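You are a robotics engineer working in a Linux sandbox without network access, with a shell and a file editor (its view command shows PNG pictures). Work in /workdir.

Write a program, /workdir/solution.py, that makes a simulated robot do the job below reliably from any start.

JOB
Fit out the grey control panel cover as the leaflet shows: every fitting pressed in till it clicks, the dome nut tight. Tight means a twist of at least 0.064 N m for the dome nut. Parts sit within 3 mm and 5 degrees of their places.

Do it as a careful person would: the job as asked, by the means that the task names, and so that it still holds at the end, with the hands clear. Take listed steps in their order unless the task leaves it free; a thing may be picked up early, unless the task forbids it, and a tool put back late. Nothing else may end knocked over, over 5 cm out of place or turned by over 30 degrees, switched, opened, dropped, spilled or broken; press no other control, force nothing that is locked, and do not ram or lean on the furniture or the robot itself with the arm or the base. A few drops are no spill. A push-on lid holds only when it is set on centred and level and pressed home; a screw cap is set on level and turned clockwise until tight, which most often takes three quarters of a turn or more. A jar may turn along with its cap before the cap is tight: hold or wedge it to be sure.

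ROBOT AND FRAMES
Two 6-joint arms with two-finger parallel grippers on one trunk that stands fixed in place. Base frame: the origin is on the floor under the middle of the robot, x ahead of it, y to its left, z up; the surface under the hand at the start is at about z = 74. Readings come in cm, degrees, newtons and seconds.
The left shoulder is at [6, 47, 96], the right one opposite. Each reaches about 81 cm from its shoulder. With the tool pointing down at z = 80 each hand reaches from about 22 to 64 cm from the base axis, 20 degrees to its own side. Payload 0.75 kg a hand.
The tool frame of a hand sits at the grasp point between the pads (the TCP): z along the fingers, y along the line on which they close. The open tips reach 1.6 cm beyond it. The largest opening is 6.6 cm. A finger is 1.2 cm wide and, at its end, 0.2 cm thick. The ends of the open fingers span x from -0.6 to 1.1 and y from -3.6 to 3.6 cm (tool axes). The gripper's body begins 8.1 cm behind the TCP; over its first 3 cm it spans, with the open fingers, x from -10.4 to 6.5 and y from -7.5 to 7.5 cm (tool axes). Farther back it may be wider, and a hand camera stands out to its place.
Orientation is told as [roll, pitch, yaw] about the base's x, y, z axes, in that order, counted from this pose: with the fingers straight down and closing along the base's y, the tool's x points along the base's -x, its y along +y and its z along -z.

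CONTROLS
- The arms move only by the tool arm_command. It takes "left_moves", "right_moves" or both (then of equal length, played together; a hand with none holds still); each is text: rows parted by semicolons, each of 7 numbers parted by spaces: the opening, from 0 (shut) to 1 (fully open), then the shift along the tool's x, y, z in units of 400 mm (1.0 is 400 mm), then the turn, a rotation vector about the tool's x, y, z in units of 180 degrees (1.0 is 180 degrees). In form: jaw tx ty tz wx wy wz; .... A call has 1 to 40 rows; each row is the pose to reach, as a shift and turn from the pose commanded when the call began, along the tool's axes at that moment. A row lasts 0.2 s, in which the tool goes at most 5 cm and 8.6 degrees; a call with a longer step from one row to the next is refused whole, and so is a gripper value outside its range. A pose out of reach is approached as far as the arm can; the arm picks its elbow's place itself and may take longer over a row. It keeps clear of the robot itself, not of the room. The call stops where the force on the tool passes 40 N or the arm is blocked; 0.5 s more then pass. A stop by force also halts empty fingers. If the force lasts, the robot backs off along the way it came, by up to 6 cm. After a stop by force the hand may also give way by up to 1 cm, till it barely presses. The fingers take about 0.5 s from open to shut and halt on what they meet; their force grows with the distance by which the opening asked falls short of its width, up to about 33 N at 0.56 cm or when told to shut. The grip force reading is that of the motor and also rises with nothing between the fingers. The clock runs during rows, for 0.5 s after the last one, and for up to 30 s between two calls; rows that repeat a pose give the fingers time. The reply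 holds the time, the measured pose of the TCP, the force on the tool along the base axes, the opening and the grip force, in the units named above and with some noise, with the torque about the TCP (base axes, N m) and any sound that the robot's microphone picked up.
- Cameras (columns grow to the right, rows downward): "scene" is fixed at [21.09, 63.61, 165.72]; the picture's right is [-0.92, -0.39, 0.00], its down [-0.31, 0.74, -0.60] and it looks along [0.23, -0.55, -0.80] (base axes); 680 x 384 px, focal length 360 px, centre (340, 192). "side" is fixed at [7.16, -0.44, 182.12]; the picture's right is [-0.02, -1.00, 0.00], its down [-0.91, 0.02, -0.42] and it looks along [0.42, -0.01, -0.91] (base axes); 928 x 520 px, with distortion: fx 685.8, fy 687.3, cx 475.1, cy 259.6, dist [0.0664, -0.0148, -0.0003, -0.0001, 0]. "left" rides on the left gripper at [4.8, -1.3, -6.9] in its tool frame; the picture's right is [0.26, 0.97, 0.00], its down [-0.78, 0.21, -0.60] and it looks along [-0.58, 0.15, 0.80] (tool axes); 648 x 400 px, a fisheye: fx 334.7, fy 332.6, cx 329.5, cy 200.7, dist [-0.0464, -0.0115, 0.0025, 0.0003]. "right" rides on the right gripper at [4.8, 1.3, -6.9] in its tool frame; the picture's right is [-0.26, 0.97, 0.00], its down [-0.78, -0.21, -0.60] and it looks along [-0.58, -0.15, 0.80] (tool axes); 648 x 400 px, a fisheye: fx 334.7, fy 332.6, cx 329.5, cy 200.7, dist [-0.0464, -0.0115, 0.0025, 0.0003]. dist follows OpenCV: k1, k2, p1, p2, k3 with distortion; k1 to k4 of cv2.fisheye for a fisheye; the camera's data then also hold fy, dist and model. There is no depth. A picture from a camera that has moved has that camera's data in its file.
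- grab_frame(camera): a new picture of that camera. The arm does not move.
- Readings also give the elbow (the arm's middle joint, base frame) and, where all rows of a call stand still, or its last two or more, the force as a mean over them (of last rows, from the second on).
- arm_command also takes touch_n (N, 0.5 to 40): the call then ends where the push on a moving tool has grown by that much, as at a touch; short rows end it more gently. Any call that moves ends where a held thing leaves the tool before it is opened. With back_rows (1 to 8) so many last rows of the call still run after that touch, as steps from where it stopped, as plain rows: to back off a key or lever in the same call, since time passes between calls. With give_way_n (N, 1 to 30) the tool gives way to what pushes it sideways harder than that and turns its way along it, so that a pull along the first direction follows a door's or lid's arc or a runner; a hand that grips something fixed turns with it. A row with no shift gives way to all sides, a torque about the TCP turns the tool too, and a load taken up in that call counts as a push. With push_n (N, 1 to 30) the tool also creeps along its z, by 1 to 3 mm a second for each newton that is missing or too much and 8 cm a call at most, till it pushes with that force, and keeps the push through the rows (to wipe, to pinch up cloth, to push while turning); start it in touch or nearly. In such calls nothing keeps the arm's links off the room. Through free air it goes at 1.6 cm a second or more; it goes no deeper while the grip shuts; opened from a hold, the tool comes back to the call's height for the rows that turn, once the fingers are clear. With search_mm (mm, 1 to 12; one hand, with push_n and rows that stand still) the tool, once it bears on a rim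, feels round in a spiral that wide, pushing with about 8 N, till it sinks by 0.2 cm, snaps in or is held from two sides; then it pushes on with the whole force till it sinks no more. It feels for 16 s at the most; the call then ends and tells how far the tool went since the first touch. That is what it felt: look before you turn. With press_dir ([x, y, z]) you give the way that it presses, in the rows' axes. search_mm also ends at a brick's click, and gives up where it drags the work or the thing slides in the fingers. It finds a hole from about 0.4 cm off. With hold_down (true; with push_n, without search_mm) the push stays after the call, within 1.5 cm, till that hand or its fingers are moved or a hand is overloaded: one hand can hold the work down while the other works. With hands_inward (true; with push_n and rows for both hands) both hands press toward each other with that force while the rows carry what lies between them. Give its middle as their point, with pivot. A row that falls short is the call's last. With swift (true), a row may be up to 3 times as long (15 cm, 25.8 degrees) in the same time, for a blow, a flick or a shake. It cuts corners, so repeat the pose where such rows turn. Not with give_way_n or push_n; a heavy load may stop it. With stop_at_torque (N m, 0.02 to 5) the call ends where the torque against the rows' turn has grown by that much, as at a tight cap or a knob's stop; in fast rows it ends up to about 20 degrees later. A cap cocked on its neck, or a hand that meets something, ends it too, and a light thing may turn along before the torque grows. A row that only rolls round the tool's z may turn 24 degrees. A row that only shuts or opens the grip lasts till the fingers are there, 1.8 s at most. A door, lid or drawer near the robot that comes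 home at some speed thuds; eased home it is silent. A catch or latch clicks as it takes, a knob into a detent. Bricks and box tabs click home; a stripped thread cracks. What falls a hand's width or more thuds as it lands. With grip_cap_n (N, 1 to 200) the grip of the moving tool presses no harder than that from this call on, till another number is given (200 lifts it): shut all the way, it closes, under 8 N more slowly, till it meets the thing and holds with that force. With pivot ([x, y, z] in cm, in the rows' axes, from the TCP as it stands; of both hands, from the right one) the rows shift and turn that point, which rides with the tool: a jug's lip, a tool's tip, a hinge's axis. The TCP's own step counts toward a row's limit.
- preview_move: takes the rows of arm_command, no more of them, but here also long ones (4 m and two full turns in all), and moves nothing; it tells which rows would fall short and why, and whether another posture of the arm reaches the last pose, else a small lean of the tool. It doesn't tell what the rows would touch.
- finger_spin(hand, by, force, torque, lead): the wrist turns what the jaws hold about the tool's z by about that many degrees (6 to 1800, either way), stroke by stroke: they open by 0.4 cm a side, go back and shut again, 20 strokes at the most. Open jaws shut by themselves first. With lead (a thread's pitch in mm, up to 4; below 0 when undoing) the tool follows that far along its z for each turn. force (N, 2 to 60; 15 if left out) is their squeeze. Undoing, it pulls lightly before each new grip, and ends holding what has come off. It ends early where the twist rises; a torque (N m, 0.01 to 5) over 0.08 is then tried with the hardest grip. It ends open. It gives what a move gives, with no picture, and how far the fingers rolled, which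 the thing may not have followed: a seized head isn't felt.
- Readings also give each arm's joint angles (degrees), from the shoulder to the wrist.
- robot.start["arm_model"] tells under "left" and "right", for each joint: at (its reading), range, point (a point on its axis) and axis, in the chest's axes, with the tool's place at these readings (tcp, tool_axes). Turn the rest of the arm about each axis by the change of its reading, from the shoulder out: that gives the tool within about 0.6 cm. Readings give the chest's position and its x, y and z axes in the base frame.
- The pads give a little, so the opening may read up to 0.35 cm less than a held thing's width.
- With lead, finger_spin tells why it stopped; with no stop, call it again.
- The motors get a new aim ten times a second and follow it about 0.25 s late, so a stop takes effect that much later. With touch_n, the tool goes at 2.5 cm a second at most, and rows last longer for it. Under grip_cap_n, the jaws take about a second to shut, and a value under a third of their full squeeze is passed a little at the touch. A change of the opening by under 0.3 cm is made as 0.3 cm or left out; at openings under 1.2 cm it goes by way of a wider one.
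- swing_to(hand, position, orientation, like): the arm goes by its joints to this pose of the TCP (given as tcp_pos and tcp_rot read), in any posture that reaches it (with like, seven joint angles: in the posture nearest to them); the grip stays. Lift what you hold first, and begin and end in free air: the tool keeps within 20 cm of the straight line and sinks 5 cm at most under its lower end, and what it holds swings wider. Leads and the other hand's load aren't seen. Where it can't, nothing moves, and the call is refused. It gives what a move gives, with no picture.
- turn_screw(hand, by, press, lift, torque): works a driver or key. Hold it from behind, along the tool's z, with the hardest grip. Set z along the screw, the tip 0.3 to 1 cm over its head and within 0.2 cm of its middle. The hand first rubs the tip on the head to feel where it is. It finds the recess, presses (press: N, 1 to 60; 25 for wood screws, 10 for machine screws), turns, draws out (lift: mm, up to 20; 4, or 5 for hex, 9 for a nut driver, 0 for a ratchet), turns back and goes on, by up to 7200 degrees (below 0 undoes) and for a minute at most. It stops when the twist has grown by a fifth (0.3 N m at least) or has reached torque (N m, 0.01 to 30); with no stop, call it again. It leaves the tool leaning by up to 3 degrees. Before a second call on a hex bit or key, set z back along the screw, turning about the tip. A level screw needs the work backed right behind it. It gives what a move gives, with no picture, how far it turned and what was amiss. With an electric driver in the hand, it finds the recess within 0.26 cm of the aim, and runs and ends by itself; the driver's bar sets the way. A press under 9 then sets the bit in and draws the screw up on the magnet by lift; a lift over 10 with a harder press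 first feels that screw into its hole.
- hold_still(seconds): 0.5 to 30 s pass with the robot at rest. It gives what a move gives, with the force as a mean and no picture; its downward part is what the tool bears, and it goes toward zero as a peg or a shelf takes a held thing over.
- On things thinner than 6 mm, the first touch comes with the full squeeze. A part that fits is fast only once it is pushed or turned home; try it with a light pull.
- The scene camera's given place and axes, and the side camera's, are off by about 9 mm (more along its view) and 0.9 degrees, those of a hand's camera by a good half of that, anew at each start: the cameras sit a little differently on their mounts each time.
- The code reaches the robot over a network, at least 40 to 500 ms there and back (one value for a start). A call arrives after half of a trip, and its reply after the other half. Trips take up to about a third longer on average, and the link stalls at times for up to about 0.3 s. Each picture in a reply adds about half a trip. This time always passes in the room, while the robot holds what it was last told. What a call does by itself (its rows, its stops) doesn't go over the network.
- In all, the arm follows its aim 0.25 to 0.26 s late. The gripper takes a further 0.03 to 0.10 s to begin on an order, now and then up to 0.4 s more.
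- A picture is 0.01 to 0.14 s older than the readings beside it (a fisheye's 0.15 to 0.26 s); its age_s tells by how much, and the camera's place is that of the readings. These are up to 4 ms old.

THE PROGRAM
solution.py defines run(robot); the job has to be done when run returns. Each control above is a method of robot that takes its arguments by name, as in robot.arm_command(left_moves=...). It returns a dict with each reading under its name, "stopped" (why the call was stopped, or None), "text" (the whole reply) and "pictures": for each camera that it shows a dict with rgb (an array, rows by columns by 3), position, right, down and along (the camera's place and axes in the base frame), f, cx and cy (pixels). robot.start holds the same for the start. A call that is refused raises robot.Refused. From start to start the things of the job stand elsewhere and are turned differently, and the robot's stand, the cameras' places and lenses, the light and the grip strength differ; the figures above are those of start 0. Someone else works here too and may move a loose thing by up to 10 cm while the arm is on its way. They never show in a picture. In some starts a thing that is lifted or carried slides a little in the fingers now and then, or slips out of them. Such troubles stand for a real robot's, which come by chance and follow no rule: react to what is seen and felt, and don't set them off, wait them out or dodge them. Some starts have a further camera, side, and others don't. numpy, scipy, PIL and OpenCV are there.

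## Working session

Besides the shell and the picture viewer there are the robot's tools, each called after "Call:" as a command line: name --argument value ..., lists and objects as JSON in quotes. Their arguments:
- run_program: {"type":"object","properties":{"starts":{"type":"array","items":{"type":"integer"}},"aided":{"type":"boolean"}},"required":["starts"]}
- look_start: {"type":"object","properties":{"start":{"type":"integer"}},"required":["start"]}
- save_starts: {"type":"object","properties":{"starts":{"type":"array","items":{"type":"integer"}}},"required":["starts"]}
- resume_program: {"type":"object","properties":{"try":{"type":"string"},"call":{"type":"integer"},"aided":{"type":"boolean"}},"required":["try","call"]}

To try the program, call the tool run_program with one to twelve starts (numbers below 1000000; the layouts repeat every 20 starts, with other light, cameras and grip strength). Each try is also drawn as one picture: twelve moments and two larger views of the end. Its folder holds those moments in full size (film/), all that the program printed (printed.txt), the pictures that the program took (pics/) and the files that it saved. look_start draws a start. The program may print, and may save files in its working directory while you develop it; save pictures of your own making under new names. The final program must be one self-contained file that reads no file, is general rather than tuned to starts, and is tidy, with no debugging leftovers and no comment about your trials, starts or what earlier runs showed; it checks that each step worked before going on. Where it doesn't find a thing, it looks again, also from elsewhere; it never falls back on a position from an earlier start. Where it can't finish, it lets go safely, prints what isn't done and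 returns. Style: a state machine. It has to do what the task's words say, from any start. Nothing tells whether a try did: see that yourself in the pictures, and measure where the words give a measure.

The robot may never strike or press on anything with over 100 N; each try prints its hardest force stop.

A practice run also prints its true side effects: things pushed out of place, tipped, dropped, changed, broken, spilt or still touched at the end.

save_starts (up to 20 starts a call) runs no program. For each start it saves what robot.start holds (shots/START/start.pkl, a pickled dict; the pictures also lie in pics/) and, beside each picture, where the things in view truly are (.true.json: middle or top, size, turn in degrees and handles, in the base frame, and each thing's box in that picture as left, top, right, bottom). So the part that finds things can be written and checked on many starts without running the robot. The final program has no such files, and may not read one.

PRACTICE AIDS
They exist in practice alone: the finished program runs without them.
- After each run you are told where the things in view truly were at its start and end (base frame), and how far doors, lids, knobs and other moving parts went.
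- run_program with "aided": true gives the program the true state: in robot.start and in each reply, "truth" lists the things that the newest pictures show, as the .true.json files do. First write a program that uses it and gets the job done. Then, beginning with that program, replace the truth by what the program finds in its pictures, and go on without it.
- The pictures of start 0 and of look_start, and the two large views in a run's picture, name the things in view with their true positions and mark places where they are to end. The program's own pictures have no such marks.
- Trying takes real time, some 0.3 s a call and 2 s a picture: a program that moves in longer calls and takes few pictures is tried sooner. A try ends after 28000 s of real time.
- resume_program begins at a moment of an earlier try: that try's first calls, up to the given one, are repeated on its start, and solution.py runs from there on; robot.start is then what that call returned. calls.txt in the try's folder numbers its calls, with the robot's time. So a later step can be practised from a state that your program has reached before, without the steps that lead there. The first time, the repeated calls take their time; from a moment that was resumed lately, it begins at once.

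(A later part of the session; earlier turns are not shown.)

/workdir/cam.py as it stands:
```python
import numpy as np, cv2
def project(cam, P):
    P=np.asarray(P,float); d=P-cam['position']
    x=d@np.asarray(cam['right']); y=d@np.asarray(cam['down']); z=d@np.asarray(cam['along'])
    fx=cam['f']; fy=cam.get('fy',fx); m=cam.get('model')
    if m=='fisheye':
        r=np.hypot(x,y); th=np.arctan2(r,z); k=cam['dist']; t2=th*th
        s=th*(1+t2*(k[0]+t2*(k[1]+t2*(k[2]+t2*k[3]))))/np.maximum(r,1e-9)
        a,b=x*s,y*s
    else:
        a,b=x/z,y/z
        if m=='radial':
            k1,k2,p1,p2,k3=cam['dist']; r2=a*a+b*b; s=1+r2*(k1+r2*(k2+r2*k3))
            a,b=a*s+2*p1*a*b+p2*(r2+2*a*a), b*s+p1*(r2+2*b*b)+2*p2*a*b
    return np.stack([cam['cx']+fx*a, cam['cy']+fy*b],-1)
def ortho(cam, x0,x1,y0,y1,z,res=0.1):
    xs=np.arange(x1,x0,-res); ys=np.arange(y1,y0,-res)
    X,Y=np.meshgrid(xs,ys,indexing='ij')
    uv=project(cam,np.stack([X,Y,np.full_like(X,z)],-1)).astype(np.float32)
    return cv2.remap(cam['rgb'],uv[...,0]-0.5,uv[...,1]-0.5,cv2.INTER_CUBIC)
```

Call:
run_program --starts '[0]' --aided true

```text
start 0: the program ran to its end; ended at 62 s after 44 calls; force stops 0; side effects: none; picture: runs/003_start0/film.png
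truly, at the start (base frame, cm): stop collar middle [51.7, -39.4, 76.2], turned -89.0 degrees; display bezel middle [58.4, 46.4, 76.2], turned -90.0 degrees; vent grille middle [58.4, 35.9, 76.2], turned -90.0 degrees; vent grille middle [59.4, -27.0, 76.2], turned -89.0 degrees; lamp lens middle [52.3, -25.6, 76.4], turned -89.0 degrees; lamp lens middle [51.3, 34.5, 76.4], turned -90.0 degrees; lamp lens middle [51.4, 40.0, 76.4], turned -90.0 degrees; push key middle [46.0, 35.5, 76.2], turned -90.0 degrees; push key middle [47.1, -26.8, 76.2], turned -89.0 degrees; rubber grommet middle [51.4, 47.0, 76.2], turned -90.0 degrees; rubber grommet middle [52.5, -31.6, 76.2], turned -89.0 degrees; cable gland middle [45.7, 42.0, 76.5], turned -90.0 degrees; push rivet middle [41.0, 35.0, 76.0], turned -90.0 degrees; push rivet middle [40.9, 40.0, 76.0], turned -90.0 degrees; push rivet middle [42.0, -26.4, 76.0], turned -89.0 degrees; push rivet middle [42.2, -31.4, 76.0], turned -89.0 degrees
truly, at the end (base frame, cm): stop collar middle [51.7, -39.4, 76.2], turned -89.0 degrees; display bezel middle [58.4, 46.4, 76.2], turned -90.0 degrees; vent grille middle [58.4, 35.9, 76.2], turned -90.0 degrees; vent grille middle [59.4, -27.0, 76.2], turned -89.0 degrees; lamp lens middle [52.3, -25.6, 76.4], turned -89.0 degrees; lamp lens middle [51.3, 34.5, 76.4], turned -90.0 degrees; lamp lens middle [51.4, 40.0, 76.4], turned -90.0 degrees; push key middle [46.0, 35.5, 76.2], turned -90.0 degrees; push key middle [47.1, -26.8, 76.2], turned -89.0 degrees; rubber grommet middle [51.4, 47.0, 76.2], turned -90.0 degrees; rubber grommet middle [52.5, -31.6, 76.2], turned -89.0 degrees; cable gland middle [45.7, 42.0, 76.5], turned -90.0 degrees; push rivet middle [41.0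, 35.0, 76.0], turned -90.0 degrees; push rivet middle [40.9, 40.0, 76.0], turned -90.0 degrees; push rivet middle [42.0, -26.4, 76.0], turned -89.0 degrees; push rivet middle [42.2, -31.4, 76.0], turned -89.0 degrees
mmet', [52.5, -31.6, 76.2], [2.7, 2.7, 1.9]), ('cable gland', [45.7, 42.0, 76.5], [2.6, 2.6, 3.1]), ('push rivet', [41.0, 35.0, 76.0], [1.6, 1.6, 2.3]), ('push rivet', [40.9, 40.0, 76.0], [1.6, 1.6, 2.3]), ('push rivet', [42.0, -26.4, 76.0], [1.6, 1.6, 2.3]), ('push rivet', [42.2, -31.4, 76.0], [1.6, 1.6, 2.3])]
left [50.  5. 95.] [0, 0, 0] -> [49.7, 13.14, 93.82] [0.0, 1.0, 0.2] [18.3, -13.6, 1.9] 55.5 [] None 1.8
grab left None ['stopped', 'text', 'taken', 'truth', 'pictures'] 2.0
[('stop collar', [51.7, -39.4, 76.2], [4.4, 4.4, 1.7]), ('display bezel', [58.4, 46.4, 76.2], [9.0, 5.6, 2.0]), ('vent grille', [58.4, 35.9, 76.2], [5.6, 4.0, 2.0]), ('vent grille', [59.4, -27.0, 76.2], [5.6, 4.0, 2.0]), ('lamp lens', [52.3, -25.6, 76.4], [2.1, 2.1, 2.8]), ('lamp lens', [51.3, 34.5, 76.4], [2.1, 2.1, 2.8]), ('lamp lens', [51.4, 40.0, 76.4], [2.1, 2.1, 2.8]), ('push key', [46.0, 35.5, 76.2], [3.2, 2.4, 2.7]), ('push key', [47.1, -26.8, 76.2], [3.2, 2.4, 2.7]), ('rubber grommet', [51.4, 47.0, 76.2], [2.7, 2.7, 1.9]), ('rubber grommet', [52.5, -31.6, 76.2], [2.7, 2.7, 1.9]), ('cable gland', [45.7, 42.0, 76.5], [2.6, 2.6, 3.1]), ('push rivet', [41.0, 35.0, 76.0], [1.6, 1.6, 2.3]), ('push rivet', [40.9, 40.0, 76.0], [1.6, 1.6, 2.3]), ('push rivet', [42.0, -26.4, 76.0], [1.6, 1.6, 2.3]), ('push rivet', [42.2, -31.4, 76.0], [1.6, 1.6, 2.3])]
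left [60.  5. 95.] [0, -15, 0] -> [56.19, 13.39, 94.57] [-0.2, -9.2, 0.1] [-5.9, 3.9, 0.5] 57.6 [] None 2.2
grab left None ['stopped', 'text', 'taken', 'truth', 'pictures'] 2.5
[('stop collar', [51.7, -39.4, 76.2], [4.4, 4.4, 1.7]), ('display bezel', [58.4, 46.4, 76.2], [9.0, 5.6, 2.0]), ('vent grille', [58.4, 35.9, 76.2], [5.6, 4.0, 2.0]), ('vent grille', [59.4, -27.0, 76.2], [5.6, 4.0, 2.0]), ('lamp lens', [52.3, -25.6, 76.4], [2.1, 2.1, 2.8]), ('lamp lens', [51.3, 34.5, 76.4], [2.1, 2.1, 2.8]), ('lamp lens', [51.4, 40.0, 76.4], [2.1, 2.1, 2.8]), ('push key', [46.0, 35.5, 76.2], [3.2, 2.4, 2.7]), ('push key', [47.1, -26.8, 76.2], [3.2, 2.4, 2.7]), ('rubber grommet', [51.4, 47.0, 76.2], [2.7, 2.7, 1.9]), ('rubber grommet', [52.5, -31.6, 76.2], [2.7, 2.7, 1.9]), ('cable gland', [45.7, 42.0, 76.5], [2.6, 2.6, 3.1]), ('push rivet', [41.0, 35.0, 76.0], [1.6, 1.6, 2.3]), ('push rivet', [40.9, 40.0, 76.0], [1.6, 1.6, 2.3]), ('push rivet', [42.0, -26.4, 76.0], [1.6, 1.6, 2.3]), ('push rivet', [42.2, -31.4, 76.0], [1.6, 1.6, 2.3])]
left [50. 30. 95.] [0, 0, 0] -> [46.62, 38.36, 94.87] [-0.7, 5.7, 0.3] [13.9, -2.8, -1.4] 61.4 [] None 3.1
```

```bash
cd /workdir; ls runs/003_start0 runs/003_start0/pics | head -80; grep -v "^\[('" runs/003_start0/printed.txt | cut -c1-700; head -c 1500 runs/003_start0/calls.txt
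```

```text
runs/003_start0:
calls.txt
film
film.png
log.pkl
pics
printed.txt
solution.py

runs/003_start0/pics:
000_left.json
000_left.png
000_right.json
000_right.png
000_scene.json
000_scene.png
000_side.json
000_side.png
002_left.json
002_left.png
005_right.json
005_right.png
006_side.json
006_side.png
007_scene.json
007_scene.png
009_left.json
009_left.png
011_left.json
011_left.png
014_left.json
014_left.png
016_left.json
016_left.png
019_right.json
019_right.png
021_right.json
021_right.png
024_right.json
024_right.png
030_left.json
030_left.png
032_left.json
032_left.png
035_left.json
035_left.png
037_left.json
037_left.png
039_left.json
039_left.png
043_left.json
043_left.png
046_left.json
046_left.png
048_left.json
048_left.png
050_left.json
050_left.png
053_left.json
053_left.png
/workdir/runs/003_start0 ['.link', 'solution.py', 'printed.txt', 'pics'] ['Refused', 'start']
left [48. 41. 90.] [0, 0, 0] -> [47.54, 40.88, 89.82] [-0.9, 0.6, 0.4] [-11.0, 1.9, 0.1] 4.3 [] None 10.2
time_s: 4.3
left_tcp_pos: [47.54, 40.88, 89.82]
left_tcp_rot: [-0.9, 0.6, 0.4]
left_ft_force: [-11.0, 1.9, 0.1]
left_mean force: [-10.63, 1.9, 0.08]
left_wrist_torque: [0.09, 0.23, -0.05]
left_gripper_width: 6.59
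left_grasp_force: 0.1
left_joint angles: [7.9, 18.2, 0.0, 97.1, 1.1, 65.1, 7.8]
left_elbow: [20.91, 44.9, 122.6]
right_tcp_pos: [39.17, -33.27, 110.59]
right_tcp_rot: [-0.2, 0.8, 0.1]
right_ft_force: [-1.2, -0.6, -0.1]
right_mean force: [-0.98, -0.53, -0.5]
right_wrist_torque: [0.01, -0.05, -0.04]
right_gripper_width: 6.59
right_grasp_force: 0.2
right_joint angles: [22.4, 1.2, 0.0, 79.9, 0.1, 99.8, 22.3]
right_elbow: [12.1, -44.49, 125.9]
left joints allow a turn about the tool's z of: [180.0, -160.0]
chest position: [-0.01, -0.02, 95.99]
chest axes: [[1.0, 0.0, 0.0], [0.0, 1.0, 0.0], [0.0, 0.0, 1.0]]
grab left None ['stopped', 'text', 'taken', 'truth', 'pictures'] 3.4
taken
right [ 49. -33.  90.] [0, 0, 0] -> [48.72, -33.12, 90.06] [-0.1, 0.7, 0.3] [-10.9, -4.2, 0.6] 7.7 [] None 5.7
grab right None ['stopped', 'text', 'taken', 'truth', 'pictures'] 4.2
grab side None ['stopped', 'text', 'taken', 'truth', 'pictures'] 3.0
grab scene None ['stopped', 'text', 'taken', 'truth', 'pictures'] 1.5
left [43. 46. 82.] [0, 0, 0] -> [42.95, 45.63, 81.98] [-1.0, 0.2, -0.1] [5.5, -1.2, 0.4] 11.3 [] None 3.2
grab left None ['stopped', 'text', 'taken', 'truth', 'pictures'] 2.2
left [43. 38. 82.] [0, 0, 0] -> [42.63, 37.8, 82.02] [-1.0, 0.2, 0.0] [-10.1, 2.5, 1.7] 13.8 [] None 2.4
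grab left None ['stopped', 'text', 'taken', 'truth', 'pictures'] 2.2
left [52. 44. 82.] [0, 0, 0] -> [51.74, 43.72, 81.94] [-1.1, 0.3, 0.1] [-13.2, 0.6, 2.0] 16.5 [] None 3.3
grab left None ['stopped', 'text', 'taken', 'truth', 'pictures'] 2.5
left [55. 38. 82.] [0, 0, 0] -> [54.67, 37.66, 81.92] [-1.0, 0.3, -0.2] [-14.2, 2.4, 1.9] 18.9 [] None 2.7
grab left None ['stopped', 'text', 'taken', 'truth', 'pictures'] 2.6
right [ 44. -38.  82.] [0, 0, 0] -> [44.11, -37.89, 81.75] [0.1, 0.6, 0.0] [10.7, 3.5, -2.8] 21.5 [] None 3.9
grab right None ['stopped', 'text', 'taken', 'truth', 'pictures'] 2.1
right [ 48. -29.  82.] [0, 0, 0] -> [47.9, -28.98, 82.06] [0.3, 0.1, 0.1] [-12.0, -4.8, 0.8] 24.1 [] None 3.4
grab right None ['stopped', 'text', 'taken', 'truth', 'pictures'] 2.4
right [ 54. -38.  82.] [0, 0, 0] -> [53.88, -38.06, 82.22] [0.3, 0.1, -0.1] [-13.3, -3.3, 0.3] 26.6 [] None 3.0
grab right None ['stopped', 'text', 'taken', 'truth', 'pictures'] 2.1
right [ 50. -38.  95.] [0, 0, 0] -> [49.9, -38.01, 93.98] [0.0, 1.5, -0.1] [0.7, -0.2, -6.6] 29.5 [] None 5.0
left [50. 38. 95.] [0, 0, 0] -> [50.06, 37.98, 94.11] [-0.9, 1.0, 0.0] [14.7, -3.1, -1.1] 31.8 [] None 3.4
left [50.  5. 95.] [0, 0, 0] -> [49.96, 9.96, 95.29] [-0.7, 0.0, -0.4] [-10.9, 8.4, -1.9] 34.7 [] None 4.7
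grab left None ['stopped', 'text', 'taken', 'truth', 'pictures'] 3.6
left [46. 12. 86.] [0, 0, 0] -> [45.79, 16.89, 85.23] [0.0, 0.9, 0.0] [14.7, -11.7, -4.3] 37.5 [] None 4.9
grab left None ['stopped', 'text', 'taken', 'truth', 'pictures'] 2.9
left [52. 12. 84.] [0, 0, 0] -> [51.7, 17.07, 84.17] [-0.5, 0.2, 0.1] [-15.5, 10.4, 0.1] 39.9 [] None 3.6
grab left None ['stopped', 'text', 'taken', 'truth', 'pictures'] 3.6
left [52.  0. 84.] [0, 0, 0] -> [51.96, 7.94, 86.0] [-1.4, -0.9, -0.3] [-4.2, 3.8, 11.1] 42.3 [] None 3.4
grab left None ['stopped', 'text', 'taken', 'truth', 'pictures'] 2.5
left [46.  0. 86.] [0, 0, 0] -> [45.71, 8.34, 84.65] [0.6, 1.2, -0.2] [17.4, -16.3, -2.6] 44.8 [] None 2.9
grab left None ['stopped', 'text', 'taken', 'truth', 'pictures'] 2.3
left [50.  5. 95.] [0, 0, 0] -> [49.62, 13.28, 93.68] [0.5, 1.3, 0.2] [-3.8, 3.3, -5.8] 47.4 [] None 4.4
left [50.  5. 95.] [0, 0, 0] -> [49.74, 13.15, 93.68] [0.2, 1.0, 0.2] [21.7, -17.2, 3.1] 48.9 [] None 1.8
grab left None ['stopped', 'text', 'taken', 'truth', 'pictures'] 2.7
left [50.  5. 95.] [0, 0, 0] -> [49.72, 13.16, 93.73] [0.1, 1.0, 0.2] [12.0, -10.1, -1.4] 51.2 [] None 1.3
grab left None ['stopped', 'text', 'taken', 'truth', 'pictures'] 2.2
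left [50.  5. 95.] [0, 0, 0] -> [49.72, 13.14, 93.78] [0.1, 1.0, 0.2] [12.4, -9.8, -1.5] 53.3 [] None 1.7
grab left None ['stopped', 'text', 'taken', 'truth', 'pictures'] 1.9
left [50.  5. 95.] [0, 0, 0] -> [49.7, 13.14, 93.82] [0.0, 1.0, 0.2] [18.3, -13.6, 1.9] 55.5 [] None 1.8
grab left None ['stopped', 'text', 'taken', 'truth', 'pictures'] 2.0
left [60.  5. 95.] [0, -15, 0] -> [56.19, 13.39, 94.57] [-0.2, -9.2, 0.1] [-5.9, 3.9, 0.5] 57.6 [] None 2.2
grab left None ['stopped', 'text', 'taken', 'truth', 'pictures'] 2.5
left [50. 30. 95.] [0, 0, 0] -> [46.62, 38.36, 94.87] [-0.7, 5.7, 0.3] [13.9, -2.8, -1.4] 61.4 [] None 3.1
1 4.3 s arm_command
2 4.7 s grab_frame
3 7.7 s arm_command
4 8.1 s grab_frame
5 8.6 s grab_frame
6 9.1 s grab_frame
7 11.3 s arm_command
8 11.8 s grab_frame
9 13.8 s arm_command
10 14.2 s grab_frame
11 16.5 s arm_command
12 16.9 s grab_frame
13 18.9 s arm_command
14 19.3 s grab_frame
15 21.5 s arm_command
16 21.8 s grab_frame
17 24.1 s arm_command
18 24.4 s grab_frame
19 26.6 s arm_command
20 27.1 s grab_frame
21 29.5 s arm_command
22 31.8 s arm_command
23 34.7 s arm_command
24 35.0 s grab_frame
25 37.5 s arm_command
26 37.9 s grab_frame
27 39.9 s arm_command
28 40.3 s grab_frame
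29 42.3 s arm_command
30 42.7 s grab_frame
31 44.8 s arm_command
32 45.1 s grab_frame
33 47.4 s arm_command
34 48.9 s arm_command
35 49.2 s grab_frame
36 51.2 s arm_command
37 51.5 s grab_frame
38 53.3 s arm_command
39 53.7 s grab_frame
40 55.5 s arm_command
41 55.9 s grab_frame
42 57.6 s arm_command
43 58.0 s grab_frame
44 61.4 s arm_command
```

View /workdir/runs/003_start0/film.png

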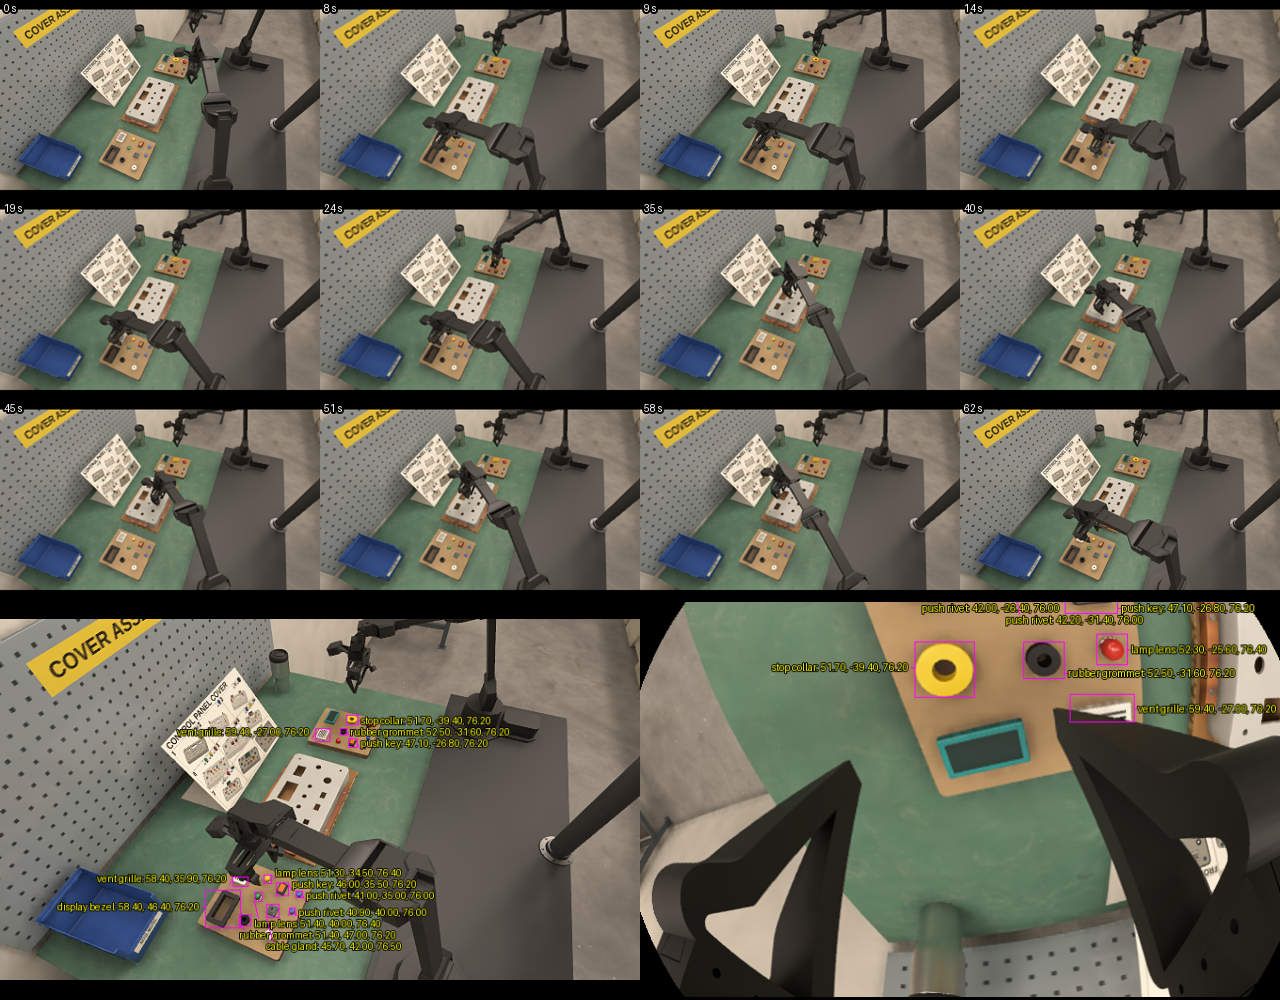

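```bash
cd /workdir; cat > mont.py <<'EOF'
import sys,cv2,numpy as np
def mont(files,out,cols=2,scale=1.0):
    ims=[cv2.imread(f) if isinstance(f,str) else f for f in files]
    ims=[cv2.resize(i,None,fx=scale,fy=scale,interpolation=cv2.INTER_CUBIC if scale>1 else cv2.INTER_AREA) for i in ims]
    h=max(i.shape[0] for i in ims); w=max(i.shape[1] for i in ims)
    rows=(len(ims)+cols-1)//cols
    M=np.zeros((h*rows,w*cols,3),np.uint8)
    for k,i in enumerate(ims):
        M[k//cols*h:k//cols*h+i.shape[0],k%cols*w:k%cols*w+i.shape[1]]=i
        if isinstance(files[k],str): cv2.putText(M,files[k].split('/')[-1],(k%cols*w+5,k//cols*h+18),0,0.55,(0,255,255),1)
    cv2.imwrite(out,M)
if __name__=='__main__':
    mont(sys.argv[4:],sys.argv[1],int(sys.argv[2]),float(sys.argv[3]))
EOF
cd runs/003_start0/pics; python3 ../../../mont.py /workdir/v/m1.png 3 1.0 002_left.png 009_left.png 011_left.png 014_left.png 016_left.png 005_right.png 019_right.png 021_right.png 024_right.png;  python3 ../../../mont.py /workdir/v/m2.png 3 1.0 030_left.png 032_left.png 035_left.png 037_left.png 039_left.png 043_left.png 048_left.png 050_left.png 053_left.png
```

```text
(no output)
```

View /workdir/v/m1.png

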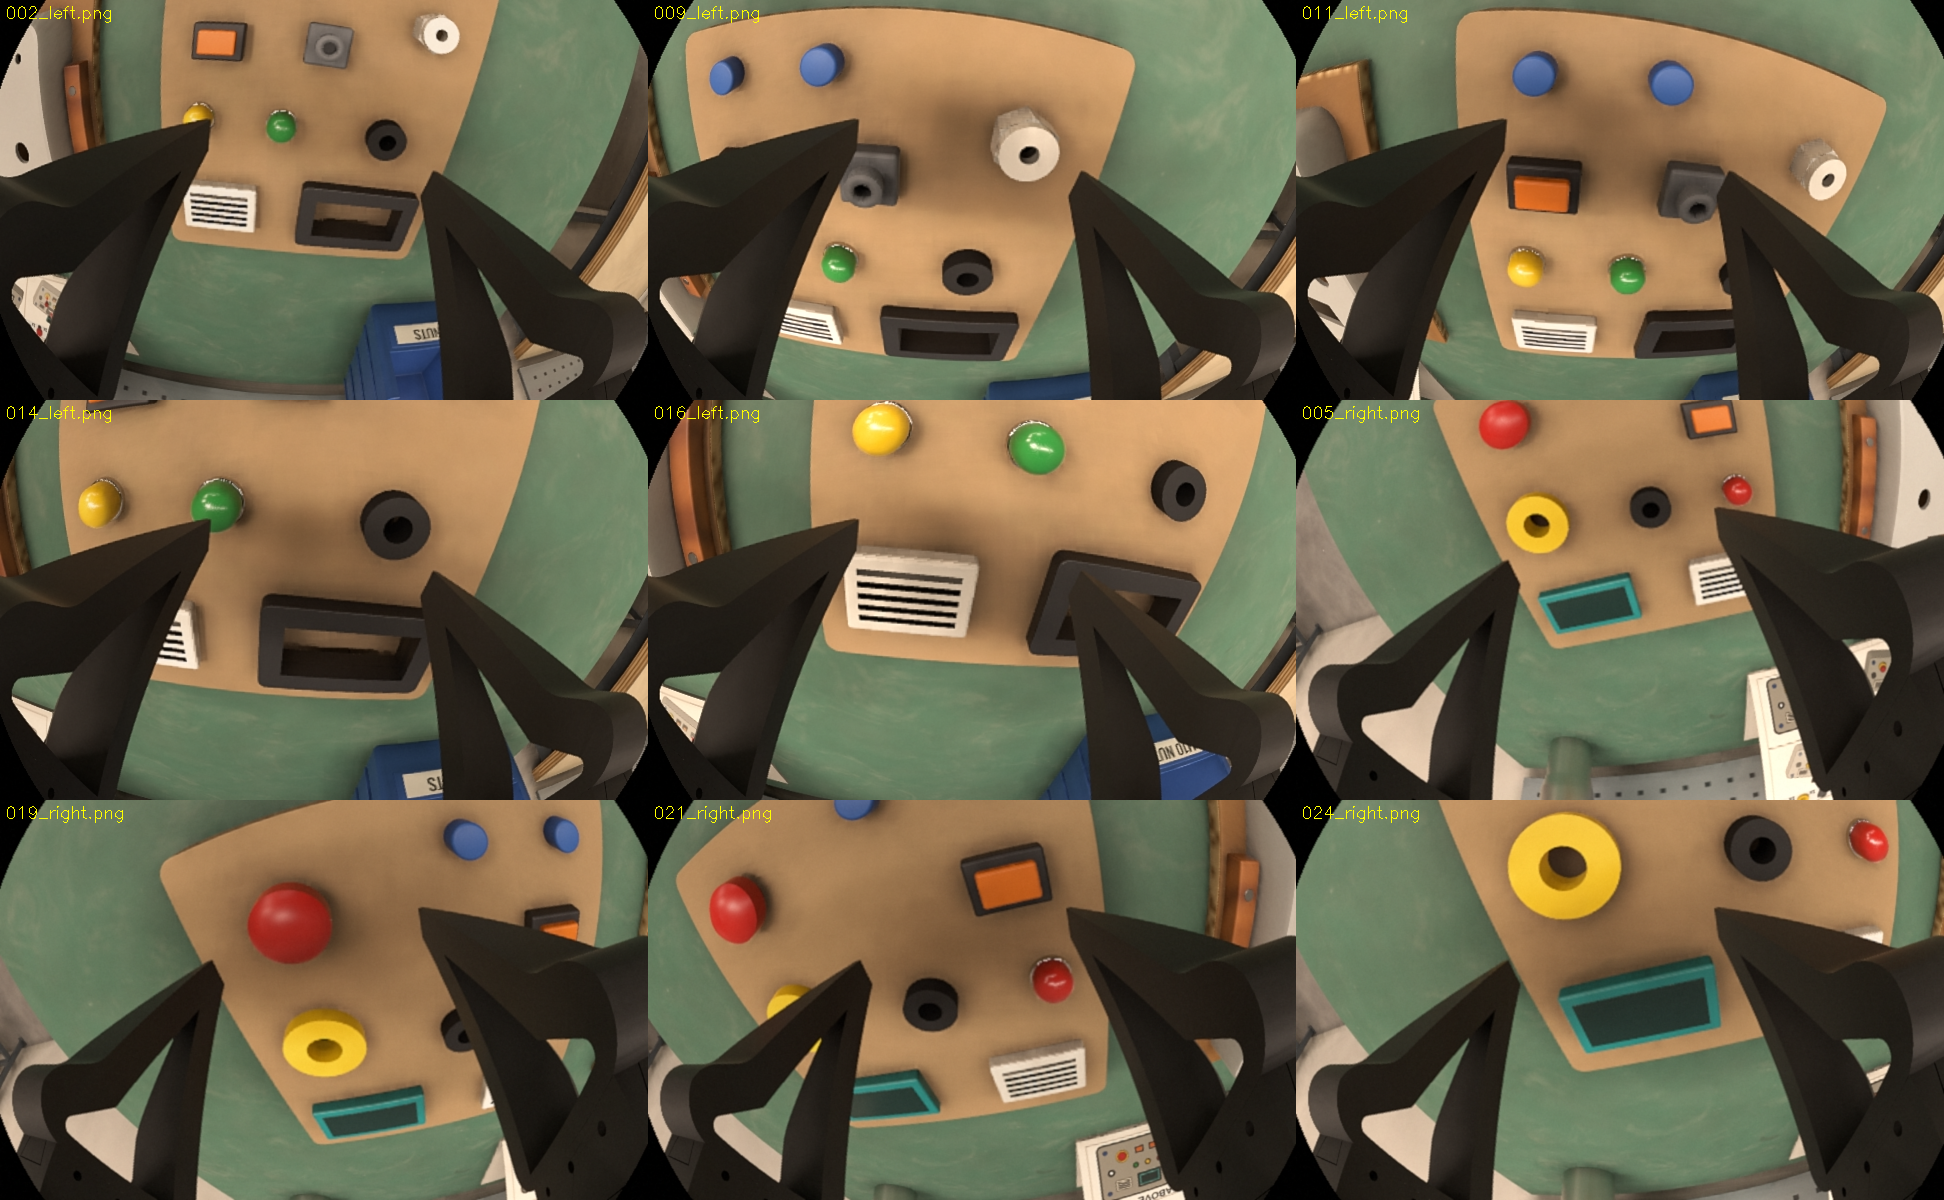

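View /workdir/v/m2.png

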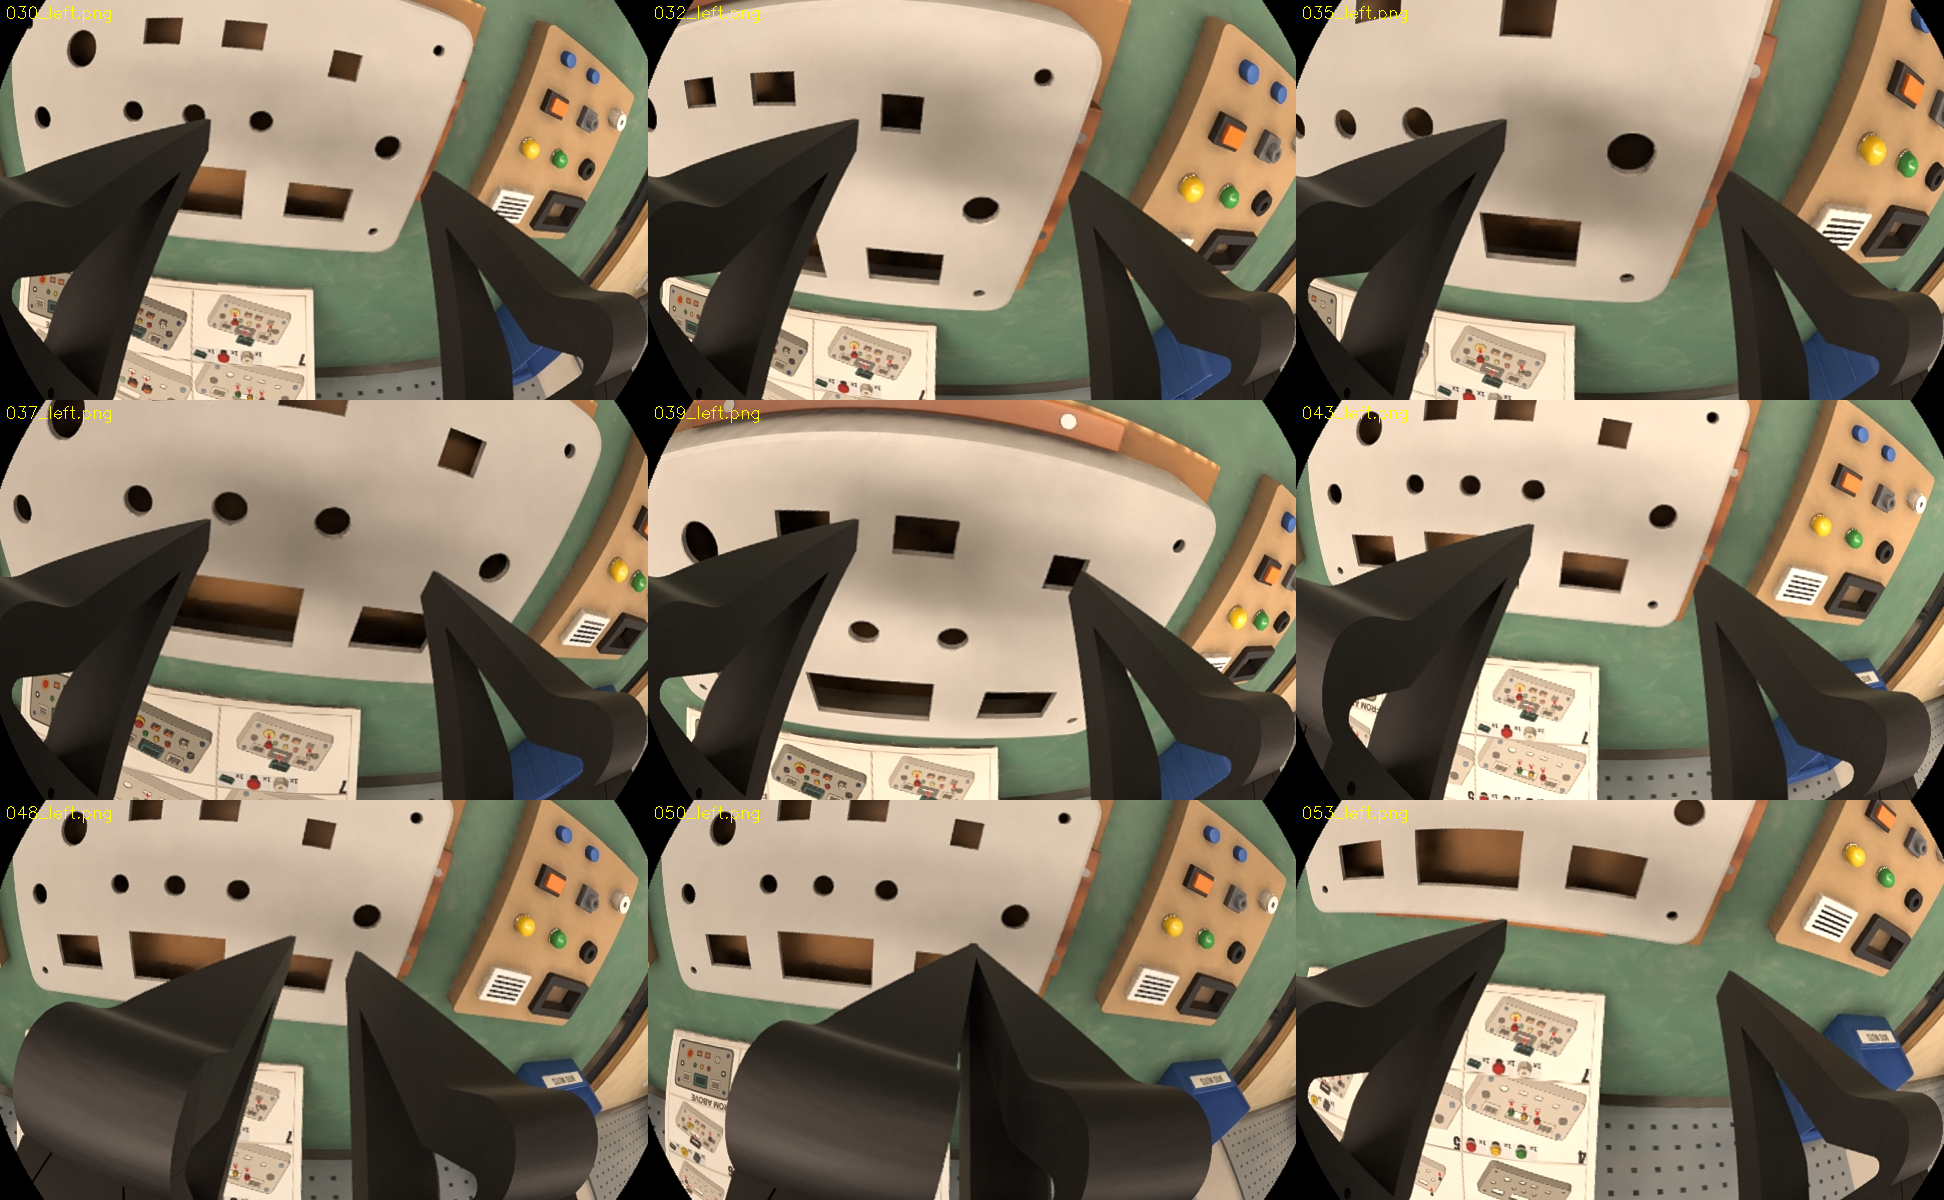

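```bash
cd /workdir; python3 -c "
import pickle,cv2,numpy as np,json,glob
from cam import *
from scipy.optimize import least_squares
from scipy.spatial.transform import Rotation as Rot
ims=[]
for i in [8,9,10,15]:
    s=pickle.load(open(f'shots/{i}/start.pkl','rb'))
    c=s['pictures']['side']
    T=json.load(open(f'shots/{i}/pics/000_side.true.json'))['things']
    P=np.array([t['centre'] for t in T]); U=np.array([[(t['box'][0]+t['box'][2])/2,(t['box'][1]+t['box'][3])/2] for t in T])
    print(i,np.round((project(c,P)-U).mean(0),2),np.round((project(c,P)-U).std(0),2))
    im=ortho(c,35,75,-45,55,77.5,0.0555).copy()
    for x in range(35,76,5): cv2.line(im,(0,int((75-x)/.0555)),(15,int((75-x)/.0555)),(255,0,0),1); cv2.putText(im,str(x),(15,int((75-x)/.0555)),0,0.4,(255,255,0))
    for y in range(-45,56,5): cv2.line(im,(int((55-y)/.0555),0),(int((55-y)/.0555),15),(255,0,0),1); cv2.putText(im,str(y),(int((55-y)/.0555),25),0,0.4,(255,255,0))
    ims.append(im)
cv2.imwrite('v/o.png',np.vstack(ims[:2])[:,:,::-1])
"
```

```text
8 [ 1.51 -3.8 ] [0.48 1.15]
9 [4.37 1.71] [0.5  0.58]
10 [-1.21 -2.5 ] [2.42 0.8 ]
15 [2.09 2.35] [0.54 0.48]
```

View /workdir/v/o.png

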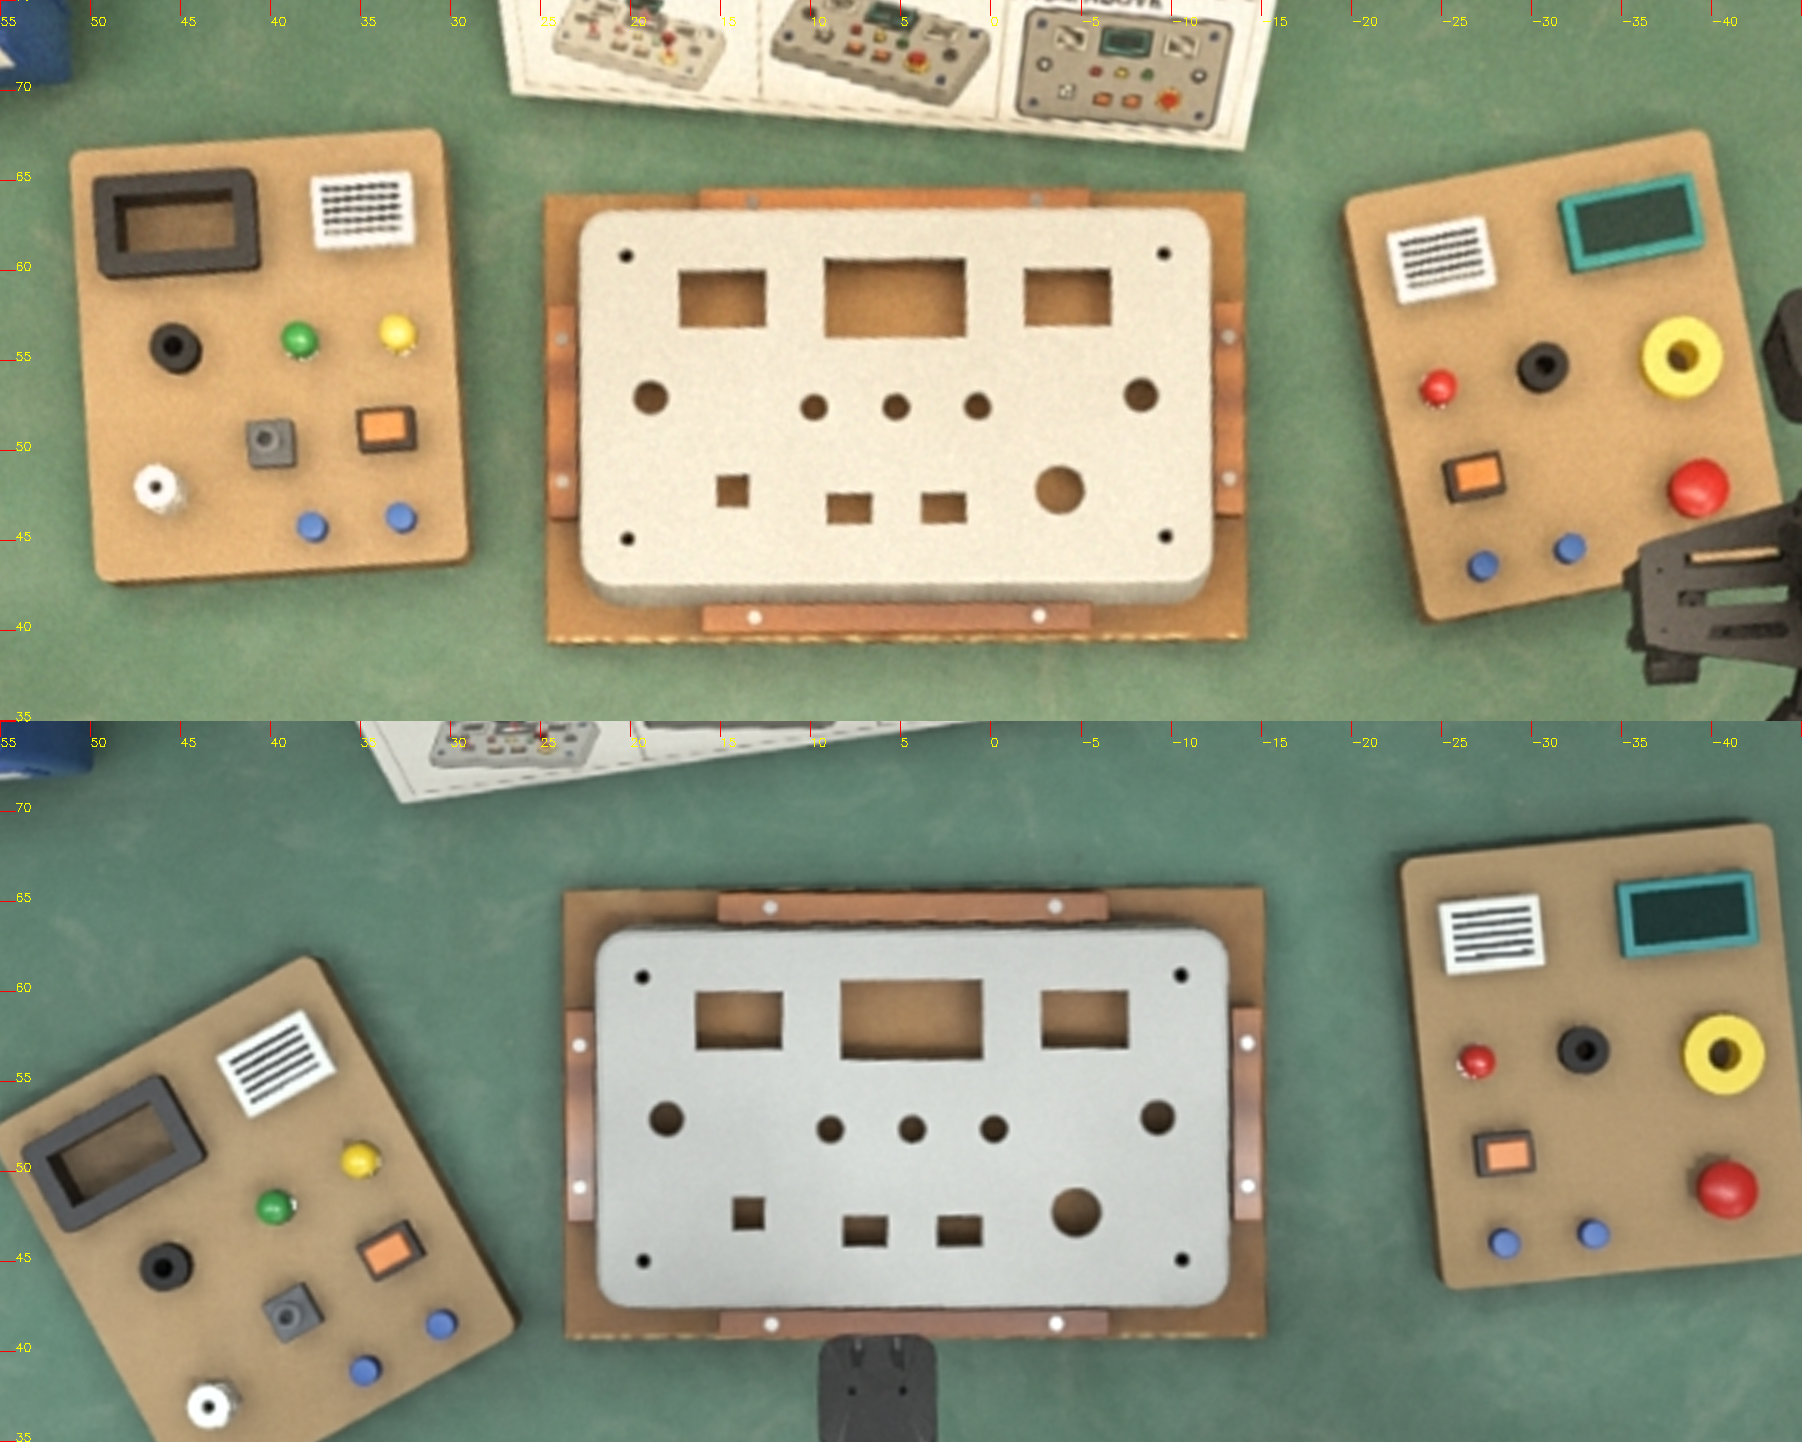

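```bash
cd /workdir; cat > kin.py <<'EOF'
import numpy as np
from scipy.spatial.transform import Rotation as Rot
R0=np.diag([-1.,1,-1])
def rx(a): c,s=np.cos(np.radians(a)),np.sin(np.radians(a)); return np.array([[1,0,0],[0,c,-s],[0,s,c]])
def ry(a): c,s=np.cos(np.radians(a)),np.sin(np.radians(a)); return np.array([[c,0,s],[0,1,0],[-s,0,c]])
def rz(a): c,s=np.cos(np.radians(a)),np.sin(np.radians(a)); return np.array([[c,-s,0],[s,c,0],[0,0,1]])
def rpy(r): return Rot.from_euler('xyz',r,degrees=True).as_matrix()@R0
def torpy(R): return Rot.from_matrix(R@R0).as_euler('xyz',degrees=True)
def T(R,p):
    M=np.eye(4); M[:3,:3]=R; M[:3,3]=p; return M
def inv(M): return T(M[:3,:3].T,-M[:3,:3].T@M[:3,3])
L1,L2,L3=30.594,30.0,19.974
SH={'left':np.array([6,47,96.]),'right':np.array([6,-47,96.])}
# q: waist (ccw), upper arm dip, elbow bend, forearm roll, wrist pitch, wrist roll
C=np.array([[0,0,1],[0,1,0],[-1,0,0.]])   # link frame (x along) -> tool axes
def fk(h,q):
    R=rz(q[0])@ry(q[1]); p=SH[h]+R[:,0]*L1
    R=R@ry(q[2]); p=p+R[:,0]*L2
    R=R@rx(q[3])@ry(q[4])@rx(q[5]); p=p+R[:,0]*L3
    return T(R@C,p)
def ik(h,M):
    w=M[:3,3]-L3*M[:3,2]-SH[h]; d=np.linalg.norm(w)
    c=(d*d-L1*L1-L2*L2)/(2*L1*L2)
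    bend=np.degrees(np.arccos(np.clip(c,-1,1)))
    q0=np.degrees(np.arctan2(w[1],w[0]))
    q1=-np.degrees(np.arcsin(w[2]/d))-np.degrees(np.arctan2(L2*np.sin(np.radians(bend)),L1+L2*np.cos(np.radians(bend))))
    W=(rz(q0)@ry(q1+bend)).T@M[:3,:3]@C.T
    q4=np.degrees(np.arccos(np.clip(W[0,0],-1,1)))
    return np.array([q0,q1,bend,np.degrees(np.arctan2(W[1,0],-W[2,0])),q4,np.degrees(np.arctan2(W[0,1],W[0,2]))])
def jac(h,q):
    M=fk(h,q); J=np.zeros((6,6))
    for j in range(6):
        d=np.zeros(6); d[j]=1e-3; N=fk(h,q+d)
        J[:3,j]=(N[:3,3]-M[:3,3])/1e-3; J[3:,j]=Rot.from_matrix(N[:3,:3]@M[:3,:3].T).as_rotvec(degrees=True)/1e-3
    return J
def pose(rep,h): return T(rpy(rep[h+'_tcp_rot']),rep[h+'_tcp_pos'])
def lean(az,tilt,flip=False,p=(0,0,0)):
    return T(rz(az)@ry(-tilt)@R0@(rz(180) if flip else np.eye(3)),p)
EOF
python3 -c "
from kin import *
import pickle
np.set_printoptions(precision=2,suppress=True,linewidth=200)
L=pickle.load(open('runs/003_start0/log.pkl','rb'))
for k,h,p,r,rep in L[:30]:
    if k!='move': continue
    q=ik(h,pose(rep,h)); qc=ik(h,T(rpy(r),p))
    M=pose(rep,h); 
    J=jac(h,q); J[:3]*=0.01*180/np.pi
    tau=J.T@np.r_[rep[h+'_ft_force'],rep[h+'_wrist_torque']]
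    print(h,q,rep[h+'_joint angles'],'err',qc-q,'tau',tau, np.abs(fk(h,q)-M).max()<1e-6)
print(L[0][4].keys())
"

```

```text
left [ -7.92 -60.55  85.92  -1.08  65.1   -7.86] [7.9, 18.2, 0.0, 97.1, 1.1, 65.1, 7.8] err [-0.21  0.33 -0.9   1.08  0.1  -0.27] tau [0.07 0.89 3.88 0.16 2.47 0.05] True
right [ 17.95 -55.51  77.4    0.13  68.81  17.6 ] [17.9, 23.3, 0.0, 88.6, 0.1, 68.8, 17.6] err [ 0.09  0.15 -0.12 -0.13 -0.72  0.43] tau [-0.27  0.55  3.59 -0.21  2.46 -0.01] True
left [ -1.58 -60.17 103.52  -1.38  46.84  -0.54] [1.6, 18.6, 0.0, 114.8, 1.4, 46.8, 0.5] err [ 0.03 -0.06  0.04  1.38 -0.16 -1.01] tau [-0.43 -0.67 -2.08 -0.09 -0.85  0.06] True
left [-13.56 -59.22 101.78  -1.38  47.4  -12.62] [13.6, 19.6, 0.0, 113.0, 1.4, 47.4, 12.6] err [-0.11  0.48 -0.78  1.38  0.33 -1.05] tau [ 0.01  0.56  3.56 -0.03  1.83 -0.02] True
left [ -3.62 -47.01  80.31  -1.33  56.94  -2.99] [3.6, 31.8, 0.0, 91.5, 1.3, 57.0, 3.0] err [-0.12  0.19 -0.5   1.33  0.07 -0.74] tau [-0.13  0.66  4.03 -0.04  2.36 -0.02] True
left [-10.45 -40.87  68.97  -1.17  62.02  -9.7 ] [10.4, 38.0, 0.0, 80.1, 1.2, 62.1, 9.6] err [ 0.04  0.32 -0.77  1.17  0.33 -0.71] tau [-0.14  0.84  4.16 -0.1   2.63 -0.02] True
right [ 13.32 -56.58  97.91   0.31  49.23  13.12] [13.3, 22.2, 0.0, 109.1, 0.4, 49.3, 13.0] err [ 0.   -0.78  0.72 -0.31 -0.5   0.2 ] tau [ 0.45 -0.26 -3.6   0.04 -2.01 -0.09] True
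right [ 23.13 -47.67  81.23   0.38  56.42  22.82] [23.1, 31.1, 0.0, 92.5, 0.4, 56.5, 22.8] err [ 0.07  0.21 -0.25 -0.38  0.06  0.37] tau [0.13 1.16 4.25 0.13 2.3  0.02] True
right [ 10.45 -42.69  71.7    0.36  61.03  10.37] [10.4, 36.1, 0.0, 82.9, 0.4, 61.1, 10.3] err [ 0.17  0.41 -0.28 -0.36 -0.17  0.25] tau [-0.38  1.49  4.39 -0.22  2.48 -0.01] True
right [ 11.44 -57.63  72.88   0.31  76.22  11.46] [11.5, 21.2, 0.0, 84.0, 0.3, 76.4, 11.4] err [ 0.12 -1.29 -0.02 -0.31 -0.16  0.1 ] tau [-0.15  2.67  1.43  0.   -0.43 -0.  ] True
left [-11.09 -57.83  72.93  -1.11  75.71 -10.82] [11.1, 20.9, 0.0, 84.2, 1.1, 75.7, 10.7] err [-0.47 -1.09 -0.07  1.11  0.35 -0.74] tau [-0.04 -0.03 -4.1  -0.13 -3.24  0.01] True
left [-39.93 -22.08   7.08  -0.56 104.55 -39.67] [39.9, 57.0, 0.0, 17.7, 0.6, 104.9, 39.6] err [-3.74  4.76 -7.08  0.56  2.77 -4.  ] tau [-0.37  1.01  2.05 -0.21  2.57  0.03] True
left [-36.9  -42.75  65.42  -0.58  68.05 -36.68] [36.9, 36.1, 0.0, 76.5, 0.6, 68.1, 36.7] err [ -4.29   5.59 -11.79   0.58   5.48  -4.51] tau [-0.16  0.33 -4.53 -0.16 -3.55 -0.07] True
left [-33.03 -32.6   48.74  -0.55  73.75 -32.98] [33.0, 46.2, 0.0, 59.8, 0.6, 73.9, 32.9] err [ -4.24   9.26 -17.45   0.55   8.3   -4.29] tau [ 0.12  1.9   5.    0.05  3.47 -0.01] True
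left [-40.2  -10.32   1.72  -0.5   97.01 -39.95] [40.2, 68.8, 0.0, 12.3, 0.6, 97.4, 39.9] err [-5.42  3.4  -1.72  0.5  -0.1  -5.66] tau [ 0.06 -5.88 -2.23 -0.07  1.32  0.05] True
dict_keys(['stopped', 'text', 'time_s', 'left_tcp_pos', 'left_tcp_rot', 'left_ft_force', 'left_mean force', 'left_wrist_torque', 'left_gripper_width', 'left_grasp_force', 'left_joint angles', 'left_elbow', 'right_tcp_pos', 'right_tcp_rot', 'right_ft_force', 'right_mean force', 'right_wrist_torque', 'right_gripper_width', 'right_grasp_force', 'right_joint angles', 'right_elbow', "left joints allow a turn about the tool's z of", 'chest position', 'chest axes', 'truth', 'pictures'])
```

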